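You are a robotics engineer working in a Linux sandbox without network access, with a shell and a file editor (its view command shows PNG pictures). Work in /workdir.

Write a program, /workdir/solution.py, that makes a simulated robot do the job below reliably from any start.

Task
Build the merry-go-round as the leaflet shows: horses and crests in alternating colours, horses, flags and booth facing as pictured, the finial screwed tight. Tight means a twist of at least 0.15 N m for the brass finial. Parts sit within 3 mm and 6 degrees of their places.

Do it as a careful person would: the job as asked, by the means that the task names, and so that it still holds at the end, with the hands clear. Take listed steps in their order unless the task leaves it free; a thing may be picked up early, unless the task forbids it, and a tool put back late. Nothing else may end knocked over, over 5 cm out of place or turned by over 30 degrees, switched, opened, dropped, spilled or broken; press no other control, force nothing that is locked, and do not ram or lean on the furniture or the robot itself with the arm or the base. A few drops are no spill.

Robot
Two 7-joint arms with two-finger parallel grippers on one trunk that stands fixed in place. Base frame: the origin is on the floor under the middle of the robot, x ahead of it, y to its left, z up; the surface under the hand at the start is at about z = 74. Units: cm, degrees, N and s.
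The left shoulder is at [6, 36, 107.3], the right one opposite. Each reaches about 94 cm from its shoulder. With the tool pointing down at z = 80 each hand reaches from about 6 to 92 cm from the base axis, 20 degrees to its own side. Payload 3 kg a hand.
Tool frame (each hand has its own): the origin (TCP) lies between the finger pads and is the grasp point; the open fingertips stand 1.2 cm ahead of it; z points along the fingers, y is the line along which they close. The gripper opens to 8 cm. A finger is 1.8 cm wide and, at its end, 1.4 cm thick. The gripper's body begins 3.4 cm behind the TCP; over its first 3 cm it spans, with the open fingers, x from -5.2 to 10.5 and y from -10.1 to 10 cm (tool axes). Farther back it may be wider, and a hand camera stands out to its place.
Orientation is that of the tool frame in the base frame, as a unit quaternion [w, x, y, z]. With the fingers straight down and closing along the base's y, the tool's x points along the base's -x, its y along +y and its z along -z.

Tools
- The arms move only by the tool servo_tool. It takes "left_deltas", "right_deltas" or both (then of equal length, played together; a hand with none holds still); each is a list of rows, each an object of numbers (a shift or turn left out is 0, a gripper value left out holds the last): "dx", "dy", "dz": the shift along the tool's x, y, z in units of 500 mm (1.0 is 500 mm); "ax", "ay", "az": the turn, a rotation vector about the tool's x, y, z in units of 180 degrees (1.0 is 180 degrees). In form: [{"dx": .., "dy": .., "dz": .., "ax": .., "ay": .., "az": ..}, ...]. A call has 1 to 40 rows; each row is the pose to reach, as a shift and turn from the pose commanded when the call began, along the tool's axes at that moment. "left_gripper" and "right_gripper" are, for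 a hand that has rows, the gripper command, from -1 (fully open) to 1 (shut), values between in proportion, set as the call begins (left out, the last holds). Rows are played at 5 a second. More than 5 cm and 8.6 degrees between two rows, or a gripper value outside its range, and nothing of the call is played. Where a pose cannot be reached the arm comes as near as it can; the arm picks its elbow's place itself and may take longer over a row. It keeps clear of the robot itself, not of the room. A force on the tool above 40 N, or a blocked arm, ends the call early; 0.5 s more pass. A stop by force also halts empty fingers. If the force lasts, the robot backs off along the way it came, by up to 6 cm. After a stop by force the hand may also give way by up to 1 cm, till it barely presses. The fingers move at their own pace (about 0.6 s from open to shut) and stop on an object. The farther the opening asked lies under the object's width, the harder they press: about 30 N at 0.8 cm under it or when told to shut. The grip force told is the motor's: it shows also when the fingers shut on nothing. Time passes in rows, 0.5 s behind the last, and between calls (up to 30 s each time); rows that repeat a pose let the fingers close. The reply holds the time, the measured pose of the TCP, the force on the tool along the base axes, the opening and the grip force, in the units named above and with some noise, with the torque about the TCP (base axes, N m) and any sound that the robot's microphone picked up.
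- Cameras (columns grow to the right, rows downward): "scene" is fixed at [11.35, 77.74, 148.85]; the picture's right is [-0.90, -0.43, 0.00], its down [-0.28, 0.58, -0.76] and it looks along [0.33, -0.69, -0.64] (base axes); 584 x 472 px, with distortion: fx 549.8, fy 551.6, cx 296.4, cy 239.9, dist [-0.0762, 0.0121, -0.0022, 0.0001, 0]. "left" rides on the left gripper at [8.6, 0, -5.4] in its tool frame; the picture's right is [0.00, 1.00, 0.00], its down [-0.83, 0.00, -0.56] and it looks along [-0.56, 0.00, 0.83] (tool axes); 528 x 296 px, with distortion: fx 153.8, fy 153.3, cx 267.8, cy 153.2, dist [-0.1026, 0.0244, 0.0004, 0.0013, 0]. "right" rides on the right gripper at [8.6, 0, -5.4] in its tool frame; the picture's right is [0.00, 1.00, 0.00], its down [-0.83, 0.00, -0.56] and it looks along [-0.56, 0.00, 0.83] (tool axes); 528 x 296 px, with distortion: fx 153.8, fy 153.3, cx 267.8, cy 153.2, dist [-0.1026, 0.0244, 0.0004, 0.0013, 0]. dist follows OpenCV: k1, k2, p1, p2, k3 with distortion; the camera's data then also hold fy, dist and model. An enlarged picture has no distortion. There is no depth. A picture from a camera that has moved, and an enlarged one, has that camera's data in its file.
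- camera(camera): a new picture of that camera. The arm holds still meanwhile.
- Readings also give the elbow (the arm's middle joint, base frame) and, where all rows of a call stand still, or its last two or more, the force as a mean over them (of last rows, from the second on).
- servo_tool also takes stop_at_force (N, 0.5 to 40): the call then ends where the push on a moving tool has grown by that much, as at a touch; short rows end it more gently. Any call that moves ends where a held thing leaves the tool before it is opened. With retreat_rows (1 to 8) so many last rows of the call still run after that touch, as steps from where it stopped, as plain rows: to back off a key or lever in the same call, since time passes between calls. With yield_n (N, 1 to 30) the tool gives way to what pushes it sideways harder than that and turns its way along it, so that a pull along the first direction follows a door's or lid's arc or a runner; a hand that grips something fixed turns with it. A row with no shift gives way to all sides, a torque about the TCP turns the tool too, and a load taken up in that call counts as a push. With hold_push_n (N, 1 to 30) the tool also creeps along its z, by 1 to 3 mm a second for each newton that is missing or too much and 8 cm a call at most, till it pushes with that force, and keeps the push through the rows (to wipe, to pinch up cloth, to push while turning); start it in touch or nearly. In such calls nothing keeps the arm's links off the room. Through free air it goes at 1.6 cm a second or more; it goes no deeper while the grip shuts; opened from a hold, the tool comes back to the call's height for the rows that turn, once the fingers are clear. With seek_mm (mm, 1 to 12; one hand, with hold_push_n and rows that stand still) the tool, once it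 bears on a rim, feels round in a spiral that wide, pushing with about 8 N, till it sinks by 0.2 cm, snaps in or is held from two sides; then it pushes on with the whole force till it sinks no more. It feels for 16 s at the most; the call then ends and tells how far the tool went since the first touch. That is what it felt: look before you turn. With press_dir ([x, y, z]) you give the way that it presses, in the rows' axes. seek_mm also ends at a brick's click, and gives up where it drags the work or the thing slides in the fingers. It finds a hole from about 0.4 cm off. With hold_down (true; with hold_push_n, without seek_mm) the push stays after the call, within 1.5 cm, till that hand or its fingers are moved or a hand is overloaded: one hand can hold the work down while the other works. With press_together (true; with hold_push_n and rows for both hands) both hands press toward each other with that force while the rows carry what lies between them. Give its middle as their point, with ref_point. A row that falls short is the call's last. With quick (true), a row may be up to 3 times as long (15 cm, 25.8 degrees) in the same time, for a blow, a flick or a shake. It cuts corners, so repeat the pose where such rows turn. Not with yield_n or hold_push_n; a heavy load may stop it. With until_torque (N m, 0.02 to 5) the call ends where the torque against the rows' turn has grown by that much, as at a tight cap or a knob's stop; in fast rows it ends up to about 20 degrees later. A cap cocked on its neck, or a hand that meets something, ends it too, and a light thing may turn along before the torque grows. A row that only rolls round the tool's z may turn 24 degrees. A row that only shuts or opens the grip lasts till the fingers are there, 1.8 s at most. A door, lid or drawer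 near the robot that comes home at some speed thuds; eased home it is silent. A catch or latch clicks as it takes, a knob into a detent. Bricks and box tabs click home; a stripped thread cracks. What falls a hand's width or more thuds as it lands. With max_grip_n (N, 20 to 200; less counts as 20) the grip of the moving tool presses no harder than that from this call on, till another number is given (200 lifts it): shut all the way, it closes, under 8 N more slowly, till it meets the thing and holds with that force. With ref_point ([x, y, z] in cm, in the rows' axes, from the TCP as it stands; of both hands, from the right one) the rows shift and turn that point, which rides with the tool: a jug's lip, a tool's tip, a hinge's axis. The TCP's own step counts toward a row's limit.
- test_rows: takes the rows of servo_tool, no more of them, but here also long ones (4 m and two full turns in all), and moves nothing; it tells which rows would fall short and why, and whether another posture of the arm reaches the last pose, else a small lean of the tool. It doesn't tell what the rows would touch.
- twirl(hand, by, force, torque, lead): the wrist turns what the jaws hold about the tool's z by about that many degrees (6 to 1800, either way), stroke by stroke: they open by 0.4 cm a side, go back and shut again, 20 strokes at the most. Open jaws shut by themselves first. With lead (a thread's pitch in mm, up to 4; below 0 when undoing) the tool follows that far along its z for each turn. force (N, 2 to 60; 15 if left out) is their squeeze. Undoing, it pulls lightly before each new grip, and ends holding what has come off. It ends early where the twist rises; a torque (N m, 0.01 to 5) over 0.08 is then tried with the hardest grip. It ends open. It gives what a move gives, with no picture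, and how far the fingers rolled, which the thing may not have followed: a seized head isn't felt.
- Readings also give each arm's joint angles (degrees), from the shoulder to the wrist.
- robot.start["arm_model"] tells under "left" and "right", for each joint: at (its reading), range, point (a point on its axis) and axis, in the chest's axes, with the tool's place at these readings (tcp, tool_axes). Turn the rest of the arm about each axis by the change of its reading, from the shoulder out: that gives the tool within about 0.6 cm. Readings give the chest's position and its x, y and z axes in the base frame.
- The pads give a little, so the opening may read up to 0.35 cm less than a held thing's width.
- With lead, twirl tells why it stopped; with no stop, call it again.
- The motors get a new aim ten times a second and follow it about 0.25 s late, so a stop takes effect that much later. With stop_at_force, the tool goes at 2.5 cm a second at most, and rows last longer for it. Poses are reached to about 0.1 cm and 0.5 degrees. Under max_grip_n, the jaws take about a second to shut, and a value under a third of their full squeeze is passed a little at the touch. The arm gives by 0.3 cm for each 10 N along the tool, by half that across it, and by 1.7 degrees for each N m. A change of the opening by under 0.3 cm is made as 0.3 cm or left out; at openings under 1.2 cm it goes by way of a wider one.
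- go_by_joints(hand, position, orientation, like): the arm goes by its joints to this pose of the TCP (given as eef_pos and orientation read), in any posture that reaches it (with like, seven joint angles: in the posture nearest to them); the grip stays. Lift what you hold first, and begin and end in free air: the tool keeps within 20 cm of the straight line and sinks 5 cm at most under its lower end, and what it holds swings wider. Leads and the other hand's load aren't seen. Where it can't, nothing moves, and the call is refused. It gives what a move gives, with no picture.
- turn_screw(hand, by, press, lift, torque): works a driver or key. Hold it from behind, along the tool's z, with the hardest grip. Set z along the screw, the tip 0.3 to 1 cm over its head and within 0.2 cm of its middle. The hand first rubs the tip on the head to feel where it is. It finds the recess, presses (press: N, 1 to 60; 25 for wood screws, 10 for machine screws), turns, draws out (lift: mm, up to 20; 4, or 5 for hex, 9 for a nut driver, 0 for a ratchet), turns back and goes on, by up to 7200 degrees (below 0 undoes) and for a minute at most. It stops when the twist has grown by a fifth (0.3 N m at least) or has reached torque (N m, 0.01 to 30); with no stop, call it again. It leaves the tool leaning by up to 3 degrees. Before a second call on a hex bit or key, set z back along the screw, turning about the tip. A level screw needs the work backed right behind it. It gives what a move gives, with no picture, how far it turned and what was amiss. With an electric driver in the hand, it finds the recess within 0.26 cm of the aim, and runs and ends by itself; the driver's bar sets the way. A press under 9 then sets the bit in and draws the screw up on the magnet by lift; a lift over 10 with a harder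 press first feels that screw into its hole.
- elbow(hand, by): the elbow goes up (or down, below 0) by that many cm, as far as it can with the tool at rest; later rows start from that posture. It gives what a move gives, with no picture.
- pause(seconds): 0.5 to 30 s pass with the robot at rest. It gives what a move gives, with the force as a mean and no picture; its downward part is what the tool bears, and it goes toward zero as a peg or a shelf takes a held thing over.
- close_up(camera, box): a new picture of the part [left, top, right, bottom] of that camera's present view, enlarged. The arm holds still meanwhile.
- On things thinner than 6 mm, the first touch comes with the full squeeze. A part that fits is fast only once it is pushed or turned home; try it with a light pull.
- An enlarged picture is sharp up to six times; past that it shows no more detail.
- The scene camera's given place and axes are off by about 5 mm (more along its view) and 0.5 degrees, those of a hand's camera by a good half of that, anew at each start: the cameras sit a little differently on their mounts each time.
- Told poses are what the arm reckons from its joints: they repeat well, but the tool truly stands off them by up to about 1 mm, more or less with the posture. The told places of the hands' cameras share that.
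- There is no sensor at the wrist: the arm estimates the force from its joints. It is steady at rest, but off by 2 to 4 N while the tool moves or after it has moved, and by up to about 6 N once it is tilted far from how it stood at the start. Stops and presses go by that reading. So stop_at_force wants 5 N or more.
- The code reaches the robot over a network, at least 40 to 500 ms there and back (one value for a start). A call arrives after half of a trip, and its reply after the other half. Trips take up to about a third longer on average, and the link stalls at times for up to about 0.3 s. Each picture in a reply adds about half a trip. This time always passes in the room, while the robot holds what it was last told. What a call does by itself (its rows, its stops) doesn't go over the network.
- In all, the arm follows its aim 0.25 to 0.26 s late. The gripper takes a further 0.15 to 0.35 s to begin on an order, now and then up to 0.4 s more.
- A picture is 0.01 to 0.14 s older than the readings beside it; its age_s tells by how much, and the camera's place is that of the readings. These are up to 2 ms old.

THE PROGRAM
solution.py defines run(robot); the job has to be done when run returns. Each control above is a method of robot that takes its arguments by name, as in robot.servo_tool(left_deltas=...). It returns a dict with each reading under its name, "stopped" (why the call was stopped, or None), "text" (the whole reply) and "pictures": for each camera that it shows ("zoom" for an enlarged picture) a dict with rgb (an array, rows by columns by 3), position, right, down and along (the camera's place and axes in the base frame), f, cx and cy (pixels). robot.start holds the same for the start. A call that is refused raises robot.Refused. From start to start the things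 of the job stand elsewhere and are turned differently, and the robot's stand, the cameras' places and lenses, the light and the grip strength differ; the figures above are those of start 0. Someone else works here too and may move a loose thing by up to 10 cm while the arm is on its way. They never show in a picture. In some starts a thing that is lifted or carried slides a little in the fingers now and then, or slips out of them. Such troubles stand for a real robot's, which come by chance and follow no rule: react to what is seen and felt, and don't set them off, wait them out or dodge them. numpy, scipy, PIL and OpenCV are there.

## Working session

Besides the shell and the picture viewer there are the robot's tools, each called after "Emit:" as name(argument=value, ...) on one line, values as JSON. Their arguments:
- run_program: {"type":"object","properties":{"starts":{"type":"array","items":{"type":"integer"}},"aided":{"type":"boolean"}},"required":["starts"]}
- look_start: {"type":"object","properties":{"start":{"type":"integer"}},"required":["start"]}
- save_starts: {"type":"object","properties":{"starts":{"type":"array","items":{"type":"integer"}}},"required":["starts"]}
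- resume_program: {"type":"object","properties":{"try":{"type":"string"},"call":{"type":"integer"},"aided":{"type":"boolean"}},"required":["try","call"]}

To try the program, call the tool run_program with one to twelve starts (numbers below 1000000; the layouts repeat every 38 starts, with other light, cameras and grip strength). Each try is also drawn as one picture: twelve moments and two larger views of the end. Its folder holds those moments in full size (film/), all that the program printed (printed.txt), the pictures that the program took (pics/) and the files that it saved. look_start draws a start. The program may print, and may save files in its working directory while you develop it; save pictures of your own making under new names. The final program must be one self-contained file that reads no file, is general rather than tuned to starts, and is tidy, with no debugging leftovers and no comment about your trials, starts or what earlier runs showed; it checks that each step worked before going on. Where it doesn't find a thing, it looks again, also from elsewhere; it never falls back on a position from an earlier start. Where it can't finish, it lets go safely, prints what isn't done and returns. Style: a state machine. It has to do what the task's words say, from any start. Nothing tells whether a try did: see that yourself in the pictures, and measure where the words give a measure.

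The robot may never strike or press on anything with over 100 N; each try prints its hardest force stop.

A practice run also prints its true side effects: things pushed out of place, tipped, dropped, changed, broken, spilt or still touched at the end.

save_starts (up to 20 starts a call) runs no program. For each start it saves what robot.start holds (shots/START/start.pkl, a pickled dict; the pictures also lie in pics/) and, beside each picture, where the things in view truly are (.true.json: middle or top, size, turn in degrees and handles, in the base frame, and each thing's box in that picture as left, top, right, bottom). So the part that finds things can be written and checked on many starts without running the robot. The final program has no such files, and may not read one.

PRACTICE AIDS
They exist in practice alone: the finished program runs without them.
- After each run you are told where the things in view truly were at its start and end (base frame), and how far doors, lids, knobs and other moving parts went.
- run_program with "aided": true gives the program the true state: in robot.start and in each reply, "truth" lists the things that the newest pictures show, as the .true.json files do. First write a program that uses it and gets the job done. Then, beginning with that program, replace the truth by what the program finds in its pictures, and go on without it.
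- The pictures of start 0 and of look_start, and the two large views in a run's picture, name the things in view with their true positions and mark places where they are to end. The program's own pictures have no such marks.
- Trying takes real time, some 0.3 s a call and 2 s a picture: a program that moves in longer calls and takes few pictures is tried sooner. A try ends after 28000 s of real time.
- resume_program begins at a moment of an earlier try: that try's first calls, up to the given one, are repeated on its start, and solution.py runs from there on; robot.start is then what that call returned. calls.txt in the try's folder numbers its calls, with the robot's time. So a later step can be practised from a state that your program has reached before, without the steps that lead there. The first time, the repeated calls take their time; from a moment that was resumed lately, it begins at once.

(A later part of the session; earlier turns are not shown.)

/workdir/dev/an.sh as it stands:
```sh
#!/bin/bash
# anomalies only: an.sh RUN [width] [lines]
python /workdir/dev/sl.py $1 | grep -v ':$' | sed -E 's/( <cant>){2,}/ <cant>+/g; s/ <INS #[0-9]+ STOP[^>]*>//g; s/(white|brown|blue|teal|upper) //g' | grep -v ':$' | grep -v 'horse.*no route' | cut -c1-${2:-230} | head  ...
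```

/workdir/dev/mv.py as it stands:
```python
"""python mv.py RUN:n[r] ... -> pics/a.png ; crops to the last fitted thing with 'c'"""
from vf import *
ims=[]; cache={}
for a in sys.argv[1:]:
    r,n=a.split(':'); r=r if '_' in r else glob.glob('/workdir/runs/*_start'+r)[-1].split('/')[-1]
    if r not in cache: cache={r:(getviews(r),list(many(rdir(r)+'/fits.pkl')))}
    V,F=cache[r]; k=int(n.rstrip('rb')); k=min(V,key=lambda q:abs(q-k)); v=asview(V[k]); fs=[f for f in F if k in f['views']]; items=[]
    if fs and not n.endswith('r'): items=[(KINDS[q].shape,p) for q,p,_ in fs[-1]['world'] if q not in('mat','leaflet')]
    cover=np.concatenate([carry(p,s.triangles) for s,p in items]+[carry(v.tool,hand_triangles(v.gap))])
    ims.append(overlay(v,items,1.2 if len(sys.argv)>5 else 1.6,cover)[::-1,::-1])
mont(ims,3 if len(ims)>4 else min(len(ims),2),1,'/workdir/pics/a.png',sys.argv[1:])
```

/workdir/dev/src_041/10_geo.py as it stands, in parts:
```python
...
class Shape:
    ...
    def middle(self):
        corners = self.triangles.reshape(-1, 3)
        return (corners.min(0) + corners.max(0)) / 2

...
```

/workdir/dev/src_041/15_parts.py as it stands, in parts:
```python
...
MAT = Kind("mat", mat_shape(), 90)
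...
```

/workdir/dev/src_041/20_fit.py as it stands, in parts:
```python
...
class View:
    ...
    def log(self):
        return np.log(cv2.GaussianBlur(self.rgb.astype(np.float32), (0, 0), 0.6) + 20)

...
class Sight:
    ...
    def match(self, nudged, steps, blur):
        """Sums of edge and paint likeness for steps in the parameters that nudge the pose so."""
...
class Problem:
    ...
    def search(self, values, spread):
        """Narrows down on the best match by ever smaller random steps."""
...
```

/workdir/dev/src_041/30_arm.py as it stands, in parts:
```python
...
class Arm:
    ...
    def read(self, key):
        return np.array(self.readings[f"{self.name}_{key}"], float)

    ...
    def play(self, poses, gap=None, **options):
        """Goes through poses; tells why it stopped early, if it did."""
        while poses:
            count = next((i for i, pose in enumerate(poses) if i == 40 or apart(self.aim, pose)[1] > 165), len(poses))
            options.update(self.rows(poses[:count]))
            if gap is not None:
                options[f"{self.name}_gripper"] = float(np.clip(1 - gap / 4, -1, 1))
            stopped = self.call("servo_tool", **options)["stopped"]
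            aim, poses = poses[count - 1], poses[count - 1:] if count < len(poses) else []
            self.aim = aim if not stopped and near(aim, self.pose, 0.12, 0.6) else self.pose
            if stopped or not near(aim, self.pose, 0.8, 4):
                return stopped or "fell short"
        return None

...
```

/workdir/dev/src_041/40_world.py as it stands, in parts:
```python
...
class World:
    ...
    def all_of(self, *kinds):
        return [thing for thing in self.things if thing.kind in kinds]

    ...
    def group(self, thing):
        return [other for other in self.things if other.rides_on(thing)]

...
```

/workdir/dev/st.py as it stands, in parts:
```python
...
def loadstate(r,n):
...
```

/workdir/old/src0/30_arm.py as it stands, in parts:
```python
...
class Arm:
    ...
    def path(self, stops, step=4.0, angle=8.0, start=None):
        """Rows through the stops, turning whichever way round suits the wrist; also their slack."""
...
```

```bash
cd /workdir; L=runs/041_start205/log.txt; grep -n -i booth $L | head -20 | cut -c1-160; dev/an.sh 041 260 30
```

```text
55:  gather booth 1/1 2s
56:       booth [ 42.9  -44.39  74.95] yaw -102 tilt 89 
917:APPROACH call 649 real 1363 booth right REST at [ 42.9  -44.39  74.95] yaws -12 -90 leans 29 60 cost 9.31 [ 59.23 -48.26 -70.35 138.79 -48.25  70.4   18.05]
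922:    fit booth       v[655, 658] s0.60 e 0.55 p 0.65 n  544 d [ 0.06  0.01  0.04  0.79 -0.01 -1.79]   0.6s
926:    fit booth       v[662] s0.20 e 0.74 p 1.00 n  398 d [ 0.08 -0.03  0.01 -0.09 -0.29 -0.01]   0.1s
927:    fit booth       v[662, 655, 658] s0.20 e 0.56 p 0.77 n  943 d [-0.06  0.02 -0.01  0.19  0.47  0.15]   0.2s
932:    fit booth       v[666] s0.08 e 0.67 p 1.00 n  404 d [-0.08  0.01 -0.   -0.01 -0.7  -0.49]   0.1s
933:    fit booth       v[666] s0.40 e 0.63 p 1.00 n  404 d [-0.02 -0.    0.02  0.05  0.02  0.01]   0.1s
946:    fit booth       v[672, 673, 676, 677, 680, 681, 685, 686] s0.60 e 0.20 p 0.34 n  352 BAD d [   0.37   -0.41   -0.01    0.04   -0.02 -176.05]   0.5s
947:  gather booth 0/1 2s
948:  gather booth 0/1 8s
953:  gather booth 0/1 4s
954:  gather booth 1/1 11s
955:       booth [ 46.23 -69.52  76.58] yaw -0 tilt 8 
958:    fit booth       v[705, 708] s0.60 e 0.29 p 0.51 n  468 BAD d [ 0.05 -0.02 -0.16  0.68  2.14  2.91]   0.5s
963:  gather booth 0/1 1s
964:  gather booth 0/1 7s
969:  gather booth 0/1 7s
970:  gather booth 0/1 10s
977:  gather booth 0/1 1s
== 041_start203
 FIND_PLINTH m0.87 m0.86 (booth [ 41.01 -20.76 75. ] yaw 52 tilt 87) (finial [ 50.07 -28.36 75.9 ] yaw 64 tilt 90)
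#58 plinth l REST y41>-60: <LIF #66 STOP stopped in ro> RECOVER SEARCH [SEA plinth v85 e0.82 p0.97 d[-0.04 0.22 0.11 -0.01 0.08 -0.31]]
#106 platform l y21>-0: [ALI platform v124 e0.39 p0.75 BAD] [ALI platform v124 e0.84 p0.98 d[-0. 0.01 0.68 -0.08 0.11 -0.05]]
#131 horse l y-8>0: [CHE horse v150 e0.86 p0.65 d[-0.09 0.04 0.06 -0.26 5.49 -0.54]] P(1l) [CHE horse v161 e0.87 p0.65 d[ 0. 0.02 -0.02 0.05 -5.91 -0.06]]
#244 horse l y-8>-59: INSPECT
#285 column r y-8>-0: [APP column v291 e0.92 p0.96 d[-0.04 -0.05 0.05 0.04 -0.15 -3.08]]
#307 deck r y-0>-1: <CAR no route>
#389 crest r y90>90: [CHE crest v408 e0.87 p0.81 d[ 0.09 -0.03 0.07 -6.03 -0.94 -0.21]] P(12l) [CHE crest v421 e0.88 p0.00 d[-0.08 0.11 -0.03 6.14 1.26 0.11]]
#421 crest r y92>-30: <CAR #434 STOP stopped in ro> RECOVER SEARCH [SEA crest v451 e0.46 p0.52 d[ -1.74 -0.8 -0.04 -0.03 -0.12 -14.33]] {crest 1/1} (crest [63.75 -8.13 74.09] yaw -127 tilt 90) [SEA crest v457 e0.28 p0.92 BAD d[ 0. 0.27 -0.02 -0.68 1.18 -6.71]]
#457 crest r REST y54>60 l22>30: <GRA #467 STOP stopped in ro>
#472 crest r REST y54>60 l22>30: [APP crest v478 e0.84 p1.00 d[-0.08 0.68 -0.05 2.3 0.58 3.93]]
#478 crest r REST y58>60 l23>30: <GRA #488 STOP stopped in ro> [ALI crest v497 e0.61 p1.00]
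#504 crest r REST y-30>180 l30>60: <GRA #513 STOP stopped in ro> <GRA #514 STOP stopped in ro>
#601 finial r REST y64>-90 l10>20: [GRA finial v608 e0.50 p0.00 BAD]
#631 finial r REST y-0>60 l31>50: [CHE finial v655 e0.91 p0.63 d[ 0.21 0.41 -0.26 -8.59 5.14 -2.58]]
#658 finial r y-6>0: [REG plinth v683 e0.59 p0.90 d[-0.02 -0.04 -0.06 0.08 0.26 -4.63]] r0.0/0.26 r0.0/0.17 r0.0/0.11 r0.0/0.01 r3.5/-0.04 r3.8/-0.04
#785 booth r y142>-4 l42>45: [ALI plinth v799 e0.72 p0.52 d[ 0.19 0.26 0.05 -0.16 -0.46 3.48]]
#807 flag r y0>-0 l40>40: [CHE flag v836 e0.90 p0.99 d[ 0.01 0.04 -0.02 -4.69 0.1 -0.29]]
#836 flag r y-1>-1 l40>40: INSPECT [INS column v881 e0.72 p0.78 d[-0.1 0.02 -0.08 -0.06 -0.07 -3.34]] [INS flag v881 e0.81 p0.74 d[ 0. 0.09 -0. 2.96 -0.14 0.01]] FINISH
== 041_start205
 FIND_PLINTH m0.74 m0.77 (booth [ 42.9 -44.39 74.95] yaw -102 tilt 89) (finial [ 48.14 -38.11 75.91] yaw 109 tilt 90)
#80 platform l y-11>-0: [CAR plinth v98 e0.60 p0.96 d[ 0.02 -0.23 -0.01 -0.34 0.15 0. ]]
#210 horse l y-1>-60: INSPECT
#294 crest r y94>90: [LIF crest v303 e0.79 p0.00 d[ 0.09 -0.01 0.23 -0.1 -6.03 0.04]]
#313 crest r y94>-30: [LIF crest v322 e0.74 p0.00 d[-0.02 -0.01 0.11 -0.06 -7.97 -0.01]]
#332 crest r y94>31: [APP crest v335 e0.59 p0.00] [LIF crest v341 e0.76 p0.00 d[-0.04 -0. 0.44 -0.27 0.24 -0.03]]
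#351 crest r y94>91: [LIF crest v360 e0.78 p0.00 d[-0.1 0. 0.14 -0.1 -8. -0.27]] [ALI crest v365 e0.80 p0.00 d[-0.01 0. -0.06 0.02 7.07 0.03]]
#370 crest r y94>-29: [APP crest v373 e0.55 p0.00]
#379 crest r y94>-29: [LIF crest v388 e0.77 p0.00 d[ 0.27 -0. 0.04 -0.08 -10.11 -0.03]] [ALI crest v393 e0.71 p0.00 d[-0.21 0.01 -0.22 -0. -2.13 -0.19]] [CHE crest v399 e0.74 p0.00 d[ 0.33 0.12 0.02 0.28 -0.17 1.53]]
```

View /workdir/runs/041_start205/film.png

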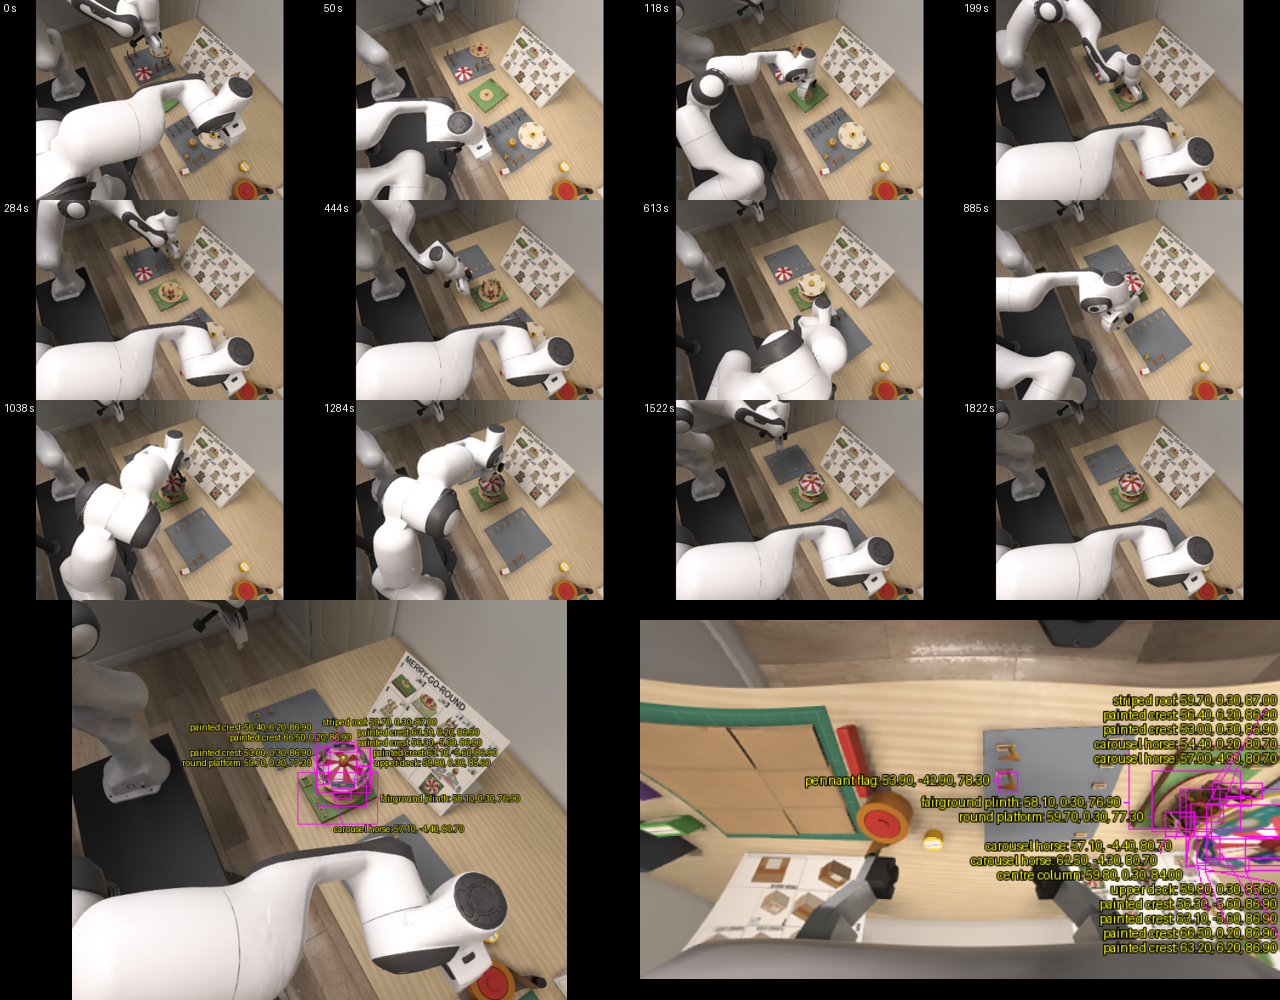

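```bash
cd /workdir; L=runs/041_start205/log.txt; sed -n 917,945p $L | sed -E 's/servo_tool //; s/ Tz [^ ]+//; s/ +/ /g' | cut -c1-190; cd dev; python mv.py 205:655 205:658 205:662 205:666 205:28r 205:672r
```

```text
APPROACH call 649 real 1363 booth right REST at [ 42.9 -44.39 74.95] yaws -12 -90 leans 29 60 cost 9.31 [ 59.23 -48.26 -70.35 138.79 -48.25 70.4 18.05]
 #651 r rows 20 t 1288 pos [ 47.93 -50.08 101.98] F [-1. -0.6 -1.4] gap 3.46 gf 0.1 J [ 13 -17 -31 142 -11 53 -10] 
 #652 go_by_joints r rows 0 t 1291 pos [ 48. -49.97 101.97] F [-0.8 1.7 -0.3] gap 3.46 gf 0.1 J [ 57 -45 -70 139 -45 68 16] 
 #654 r rows 16 t 1297 pos [ 40.01 -43.67 80.98] F [-1.3 1.6 -2.1] gap 3.46 gf 0.1 J [-100 -35 110 160 140 26 -105] 
 #657 r rows 12 t 1301 pos [ 41.47 -45.03 84.35] F [-1.3 0.5 0.1] gap 3.46 gf 0.0 J [-99 -25 96 158 54 31 -75] 
 fit booth v[655, 658] s0.60 e 0.55 p 0.65 n 544 d [ 0.06 0.01 0.04 0.79 -0.01 -1.79] 0.6s
 #660 r rows 12 t 1306 pos [ 40.15 -43.78 81.18] F [-1.2 1.2 0.2] gap 3.46 gf 0.1 J [-104 -30 112 159 138 21 -105] 
GRASP call 660 real 1383
 #661 r rows 16 t 1310 pos [ 42.84 -44.38 75.86] F [-1.6 -0.5 -1.1] gap 3.46 gf 0.0 J [-115 -44 125 152 142 30 -102] 
 fit booth v[662] s0.20 e 0.74 p 1.00 n 398 d [ 0.08 -0.03 0.01 -0.09 -0.29 -0.01] 0.1s
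 fit booth v[662, 655, 658] s0.20 e 0.56 p 0.77 n 943 d [-0.06 0.02 -0.01 0.19 0.47 0.15] 0.2s
 #663 r rows 3 t 1313 pos [ 42.83 -44.38 75.86] F [-1.7 -0.5 -1.1] gap 2.57 gf 21.3 J [-115 -44 125 152 142 30 -102] 
LIFT call 663 real 1387
 #664 r rows 7 t 1315 pos [ 42.78 -44.41 77.06] F [-1.6 1.1 -1.8] gap 2.57 gf 20.5 J [-114 -41 123 153 140 28 -102] 
 #665 r rows 5 t 1317 pos [ 42.82 -44.38 78.83] F [-0.8 1.1 -2.2] gap 2.57 gf 20.9 J [-112 -38 120 154 137 26 -102] 
 fit booth v[666] s0.08 e 0.67 p 1.00 n 404 d [-0.08 0.01 -0. -0.01 -0.7 -0.49] 0.1s
 fit booth v[666] s0.40 e 0.63 p 1.00 n 404 d [-0.02 -0. 0.02 0.05 0.02 0.01] 0.1s
CARRY call 666 real 1391
 #668 r rows 31 t 1320 pos [ 42.87 -44.3 86.75] F [ 0.7 1.5 -0.8] gap 0.0 gf 16.4 J [ -96 -14 99 156 125 6 -104] STOP stopped in row 5 (right hand): the held thing left the tool; the command
RECOVER call 668 real 1394
 #669 r rows 3 t 1322 pos [ 42.88 -44.33 86.74] F [ 0.2 1.1 -1. ] gap 3.51 gf 0.0 J [ -96 -14 99 156 125 6 -104] 
SEARCH call 669 real 1395
 #671 r rows 17 t 1327 pos [ 38.95 -60.73 97.24] F [-1.6 1.7 -0.9] gap 8.01 gf 0.2 J [ -84 -18 44 148 28 52 -128] 
 NO ROUTE right [ 26.16 -51.09 97.34] yaw 18 tilt 14
 NO ROUTE right [ 30.85 -35.83 97.25] yaw -32 tilt 10
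 #675 r rows 13 t 1336 pos [ 41.49 -46.1 94.58] F [-2.1 -0.7 0.9] gap 8.01 gf 0.1 J [-84 -40 72 151 36 61 -60] 
 #679 r rows 18 t 1342 pos [ 43.84 -34.43 96.56] F [-0.2 1.4 -1.2] gap 8.01 gf 0.0 J [-72 -67 73 151 64 78 38] 
 #683 r rows 22 t 1348 pos [ 48.95 -50.1 96.57] F [-1.9 -0.2 -0.4] gap 8.01 gf 0.1 J [ -90 -23 72 143 30 48 -117] 
 #684 r rows 8 t 1350 pos [ 50.27 -54.25 96.55] F [-0.4 0.8 -0.8] gap 8.01 gf 0.0 J [ -94 -9 72 139 12 45 -150] 
```

View /workdir/pics/a.png

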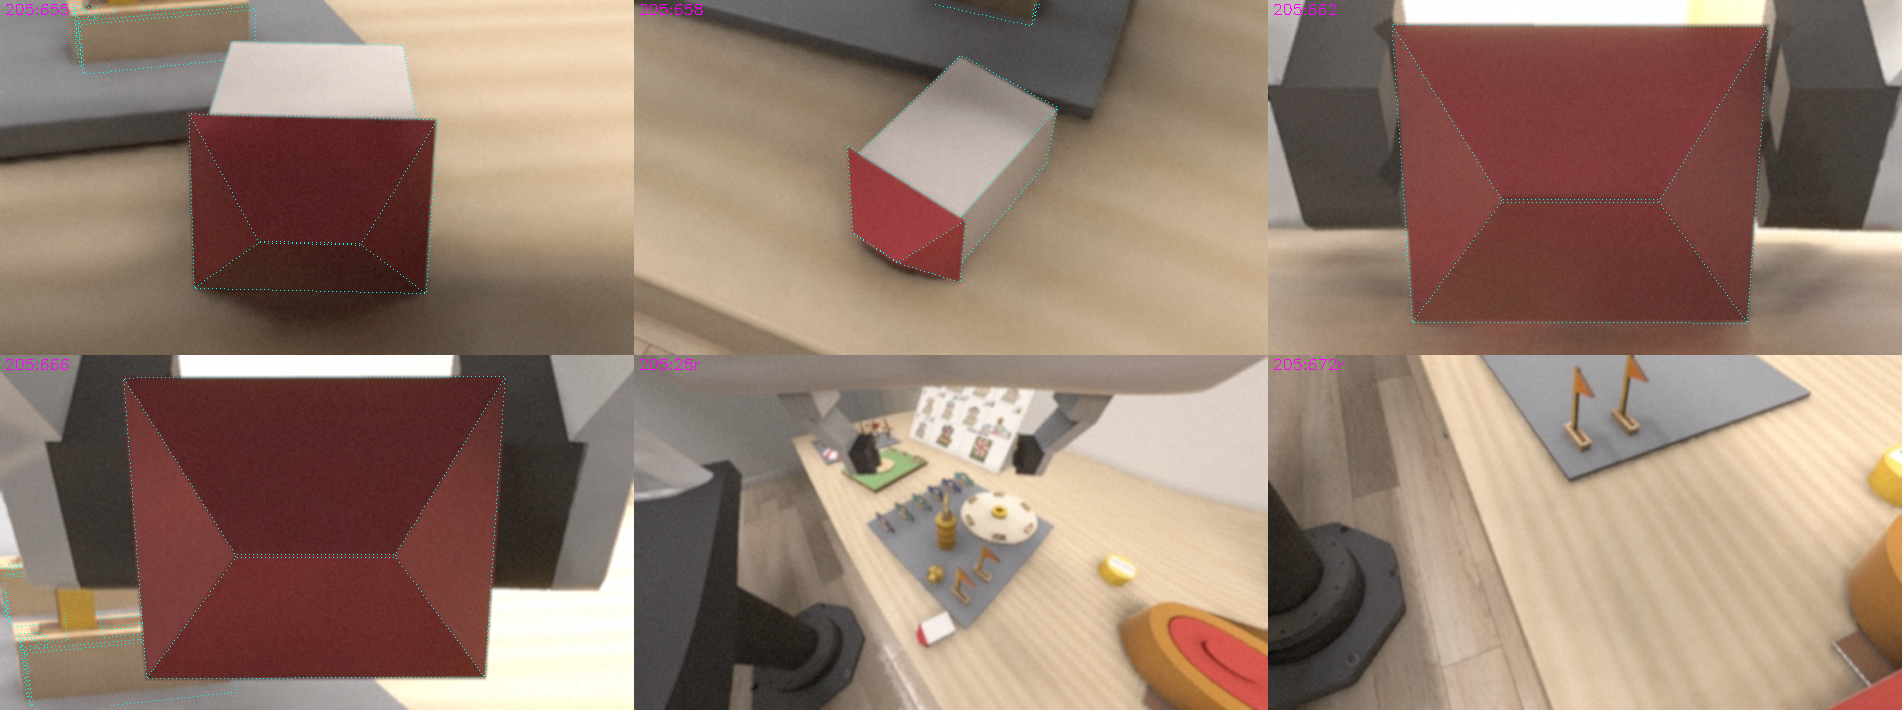

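```bash
cd /workdir/dev; cat > dp.py <<'E'
from st import *
import os,re
for d in sorted(glob.glob('/workdir/runs/03[0-48]_*')+glob.glob('/workdir/runs/04[1-9]_*')+glob.glob('/workdir/runs/05*')):
    r=d.split('/')[-1]
    if not os.path.exists(d+'/log.txt'): continue
    L=open(d+'/log.txt').read().split('\n')
    for i,l in enumerate(L):
        if l.startswith('RECOVER call'):
            n=int(l.split()[2]); prev=[x for x in L[:i] if re.match(r'[A-Z_]+ call',x)][-1].split()[0]
            try: job=loadstate(r,n)
            except Exception as e: continue
            m=job.move; W=job.world; edge=max(t.middle[0] for t in W.all_of(MAT))-19
            last=[x for x in L[:i] if x.startswith('  #')][-1]; pos=np.array(re.search(r'pos \[(.*?)\]',last).group(1).split(),float); row=re.search(r'rows (\d+)',last).group(1); sr=re.search(r'in row (\d+)',last)
            nxt=next((x for x in L[i:] if x.startswith('APPROACH') and m.thing.kind.name.split()[-1] in x),'')
            q=re.search(r'at \[(.*?)\]',nxt); q=np.array(q.group(1).split(),float) if q else None
            print(r[:3]+r[9:],m.thing.kind.name.split()[-1],prev,'row',sr and sr.group(1),'/',row,'from edge %.0f h %.0f'%(pos[0]-edge,pos[2]-W.table),'moved',None if q is None else (q-pos)[:2].round())
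E
python dp.py
```

```text
03026 column CARRY row None / 2 from edge 12 h 20 moved [0. 0.]
03026 booth CARRY row None / 2 from edge 11 h 13 moved None
03027 platform CARRY row None / 2 from edge 29 h 14 moved [ 0. -0.]
03027 platform CARRY row 4 / 15 from edge 29 h 14 moved [ 0. -0.]
03027 crest CARRY row None / 2 from edge 21 h 17 moved [ 6. -5.]
03027 crest CARRY row 8 / 13 from edge 29 h 17 moved [-11.  -3.]
03028 platform CARRY row 4 / 14 from edge 28 h 13 moved [ 0. -0.]
03028 finial CARRY row None / 2 from edge 13 h 20 moved [ 0. -0.]
03029 deck CARRY row None / 2 from edge 34 h 16 moved [-0.  0.]
03029 canopy CARRY row None / 2 from edge 10 h 18 moved [-0.  0.]
03030 horse CARRY row 5 / 17 from edge 14 h 14 moved [-0.  5.]
03030 crest CARRY row None / 2 from edge 19 h 19 moved [-1.  1.]
03031 horse CARRY row 12 / 14 from edge 19 h 14 moved [0. 1.]
03032 column CARRY row 28 / 32 from edge 25 h 17 moved [0. 1.]
03036 column CARRY row 8 / 19 from edge 12 h 21 moved [-1. -6.]
03036 canopy CARRY row 8 / 13 from edge 12 h 25 moved [-0.  0.]
03061 horse CARRY row None / 2 from edge 19 h 15 moved [-11.  22.]
03063 horse CARRY row None / 2 from edge 14 h 13 moved [ 0. -0.]
03153 plinth CARRY row 20 / 24 from edge 23 h 10 moved None
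03173 horse CARRY row 18 / 23 from edge 20 h 14 moved [-14.  30.]
03173 horse CARRY row 31 / 32 from edge 21 h 11 moved [ 2. -2.]
03173 crest PUT_BACK row 16 / 18 from edge 26 h 10 moved [6. 3.]
03173 crest CARRY row 5 / 40 from edge 28 h 17 moved None
03175 horse CARRY row 7 / 24 from edge 29 h 13 moved [1. 2.]
03175 horse CARRY row 18 / 20 from edge 19 h 13 moved [-1.  2.]
034100 platform CARRY row None / 13 from edge 15 h 19 moved [12. 24.]
03482 horse CARRY row 8 / 19 from edge 17 h 13 moved [2. 2.]
03482 canopy CARRY row 14 / 14 from edge 24 h 25 moved [-1.  1.]
03482 finial LIFT row 5 / 5 from edge 25 h 6 moved [0. 1.]
038157 horse CARRY row 24 / 24 from edge 25 h 13 moved [-1. 11.]
038175 finial LIFT row 5 / 5 from edge 20 h 6 moved [-2.  3.]
041203 plinth LIFT row 5 / 5 from edge 20 h 8 moved [ 0. -1.]
041203 crest CARRY row 10 / 25 from edge 26 h 19 moved [-2. -1.]
041205 booth CARRY row 5 / 31 from edge 3 h 13 moved None
041221 horse CARRY row 22 / 22 from edge 26 h 13 moved [0. 1.]
```

```bash
cd /workdir; for s in 205 207 216 217 218 219 220 221 222 223 224; do echo "== $s"; python dev/sl.py 041_start$s | grep -E 'BAD|STOP|PUT_BACK|RECOVER|SEARCH|cant|REST' | sed -E 's/ d\[[^]]*\]//g; s/( <cant>){2,}/ <cant>+/g; s/ <INS #[0-9]+ STOP[^>]*>//g; s/(white|brown|blue|teal|upper) //g; s/STOP stopped in ro/STOP/g' | grep -v 'plinth . REST.*:$' | cut -c1-170 | head -12; done
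```

```text
== 205
#445 finial r REST y109>-90: SEARCH <SEA no route> {finial 1/1} (finial [ 48.36 -38.53 75.85] yaw 110 tilt 90) {finial 0/0}
#478 finial r REST y109>-120:
#504 finial r REST y-30>-60 l30>50: [CHE finial v528 e0.60 p0.64]
#531 finial r y-1>0: [ALI finial v545 e0.54 p0.90] [REG plinth v556 e0.56 p0.86] [REG plinth v596 e0.49 p0.84] [REG plinth v612 e0.49 p0.77] r0.0/0.20 r4.0/0.17 r4.2/0.17
#649 booth r REST y-12>-90 l29>60: [APP booth v658 e0.55 p0.65] [GRA booth v658 e0.56 p0.77] <CAR #668 STOP> RECOVER SEARCH <SEA no route> <SEA no route> [SEA booth v686 
== 207
#447 finial r REST y-77>60 l55>35:
#468 finial r y-3>0: [REG plinth v493 e0.78 p0.94] r0.0/0.26 r0.0/0.19 r0.0/0.12 r0.0/0.04 <SCR #572 STOP> r4.2/0.03 r3.2/-0.06 [EAS column v592 e0.77 p0.82]
#595 booth r y-145>-5 l30>30: [ALI plinth v618 e0.72 p0.56]
#627 flag r y4>-1 l40>40: [CHE flag v654 e0.86 p0.99]
#654 flag r y4>-1 l39>40: INSPECT [INS plinth v701 e0.61 p0.63] [INS plinth v701 e0.71 p0.91] [INS column v701 e0.77 p0.74] [INS crest v701 e0.72 p0.52] [INS flag v701 e0
== 216
#161 horse l y-1>-180:
#430 finial r REST y-8>-30 l45>35: [CHE finial v451 e0.82 p0.61]
#454 finial r y10>-1: [REG plinth v479 e0.81 p0.92] r0.0/0.23 r0.0/0.18 r0.0/0.10 r0.0/0.00 r4.0/-0.10 r4.2/-0.01
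== 217
#437 finial r REST y93>0 l45>35:
#443 finial r REST y93>0 l45>35: [CHE finial v462 e0.79 p0.50]
#465 finial r y3>-0: [REG plinth v490 e0.71 p0.80] r0.0/0.24 r0.0/0.13 <SCR #547 STOP> r0.0/0.17 r0.0/0.06 r4.2/0.03 r4.2/0.01
#614 flag r y-7>-0 l40>40:
== 218
#202 horse l y-1>-58: INSPECT
#413 canopy l y-1>1: [ALI canopy v433 e0.27 p0.82 BAD] [ALI canopy v433 e0.82 p0.87]
#440 finial r y94>1: [REG plinth v467 e0.60 p0.89] r0.0/0.26 r0.0/0.14 r0.0/0.09 r0.2/0.01 <SCR #546 STOP> r2.2/-0.01 <SCR #557 STOP> r4.2/0.04
#575 booth r REST y83>60:
#594 booth r y-29>-3 l30>29: [ALI plinth v611 e0.54 p0.53]
#619 flag r REST y91>-89 l30>30:
#662 flag r REST y-1>-0 l40>40:
#685 flag r y-0>-0 l41>40: INSPECT [INS column v735 e0.62 p0.76] FINISH
== 219
#102 horse l y2>-0:
#460 finial r REST y97>-30 l45>35: [CHE finial v481 e0.86 p0.61]
#484 finial r y2>-1: r0.0/0.21 r0.0/0.20 r0.0/0.10 r0.0/0.06 <SCR #588 STOP> r3.8/0.05 r3.8/0.03
== 220
#437 finial r y76>-1: [REG plinth v462 e0.84 p0.89] r0.0/0.27 r0.0/0.20 r0.0/0.11 r0.0/0.10 r0.0/0.01 r3.8/-0.06 r4.0/-0.06
#567 booth r REST y-4>-90 l32>55:
#594 booth r y-91>-4 l29>30: [ALI plinth v614 e0.71 p0.63]
== 221
#162 horse l y10>-126: <CAR #174 STOP> RECOVER SEARCH [SEA horse v191 e0.50 p0.10 BAD] {horse 1/1} (horse [66.94 5.83 77.91] yaw 176 tilt 0) [SEA horse v197 e0.34 p0.26 B
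#454 finial r y91>-8: r0.0/0.24 r0.0/0.16 r0.0/0.01 r0.0/-0.00 r4.8/-0.05 r4.8/-0.08
#610 flag r REST y-7>2 l45>40: <APP no route> [APP flag v616 e0.55 p0.81] [ALI flag v627 e0.36 p0.76 BAD] [ALI flag v627 e0.54 p0.75] [ALI holder v627 e0.56 p0.00] [ALI h
#636 booth r REST y65>-25:
== 222
#79 platform l y-1>-0: <CAR no route>
#447 finial r REST y-147>-120:
#472 finial r REST y-29>0 l30>50: [CHE finial v499 e0.94 p0.63]
#502 finial r y-0>-1: [REG plinth v530 e0.70 p0.92] r0.0/0.26 r0.0/0.21 r0.0/0.10 r0.2/0.04 <SCR #609 STOP> r3.8/-0.02 r3.5/-0.05
#632 booth r REST y84>-90:
#652 booth r y-0>-4 l30>30: [ALI plinth v672 e0.70 p0.55]
#682 flag r y-4>-1 l40>40: [CHE flag v711 e0.74 p0.99]
#711 flag r y-6>-0 l40>40: [LIF flag v725 e0.80 p0.92] [ALI plinth v728 e0.49 p1.00] INSPECT <INS no route> <cant> [INS column v762 e0.67 p0.68] [INS crest v762 e0.82 p0.
== 223
#185 horse l y-0>-54: INSPECT
#414 finial r REST y34>0 l30>30:
#435 finial r y-0>6: [REG plinth v460 e0.88 p0.91] r0.0/0.24 r0.0/0.19 r0.0/0.10 r0.8/0.03 r4.0/-0.08 r4.0/-0.02
== 224
#435 finial r y-4>-1: [APP finial v440 e0.25 p0.93 BAD]
#446 finial r REST y122>0 l30>50: [CHE finial v470 e0.97 p0.64]
#473 finial r y10>-1: r0.0/0.24 r0.0/0.18 r0.0/0.08 r0.0/0.04 r2.8/-0.02 r3.5/0.03
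#600 booth r y8>-4 l25>25: [ALI plinth v617 e0.68 p0.59]
#626 flag r y6>-1 l40>40: <cant>+
```

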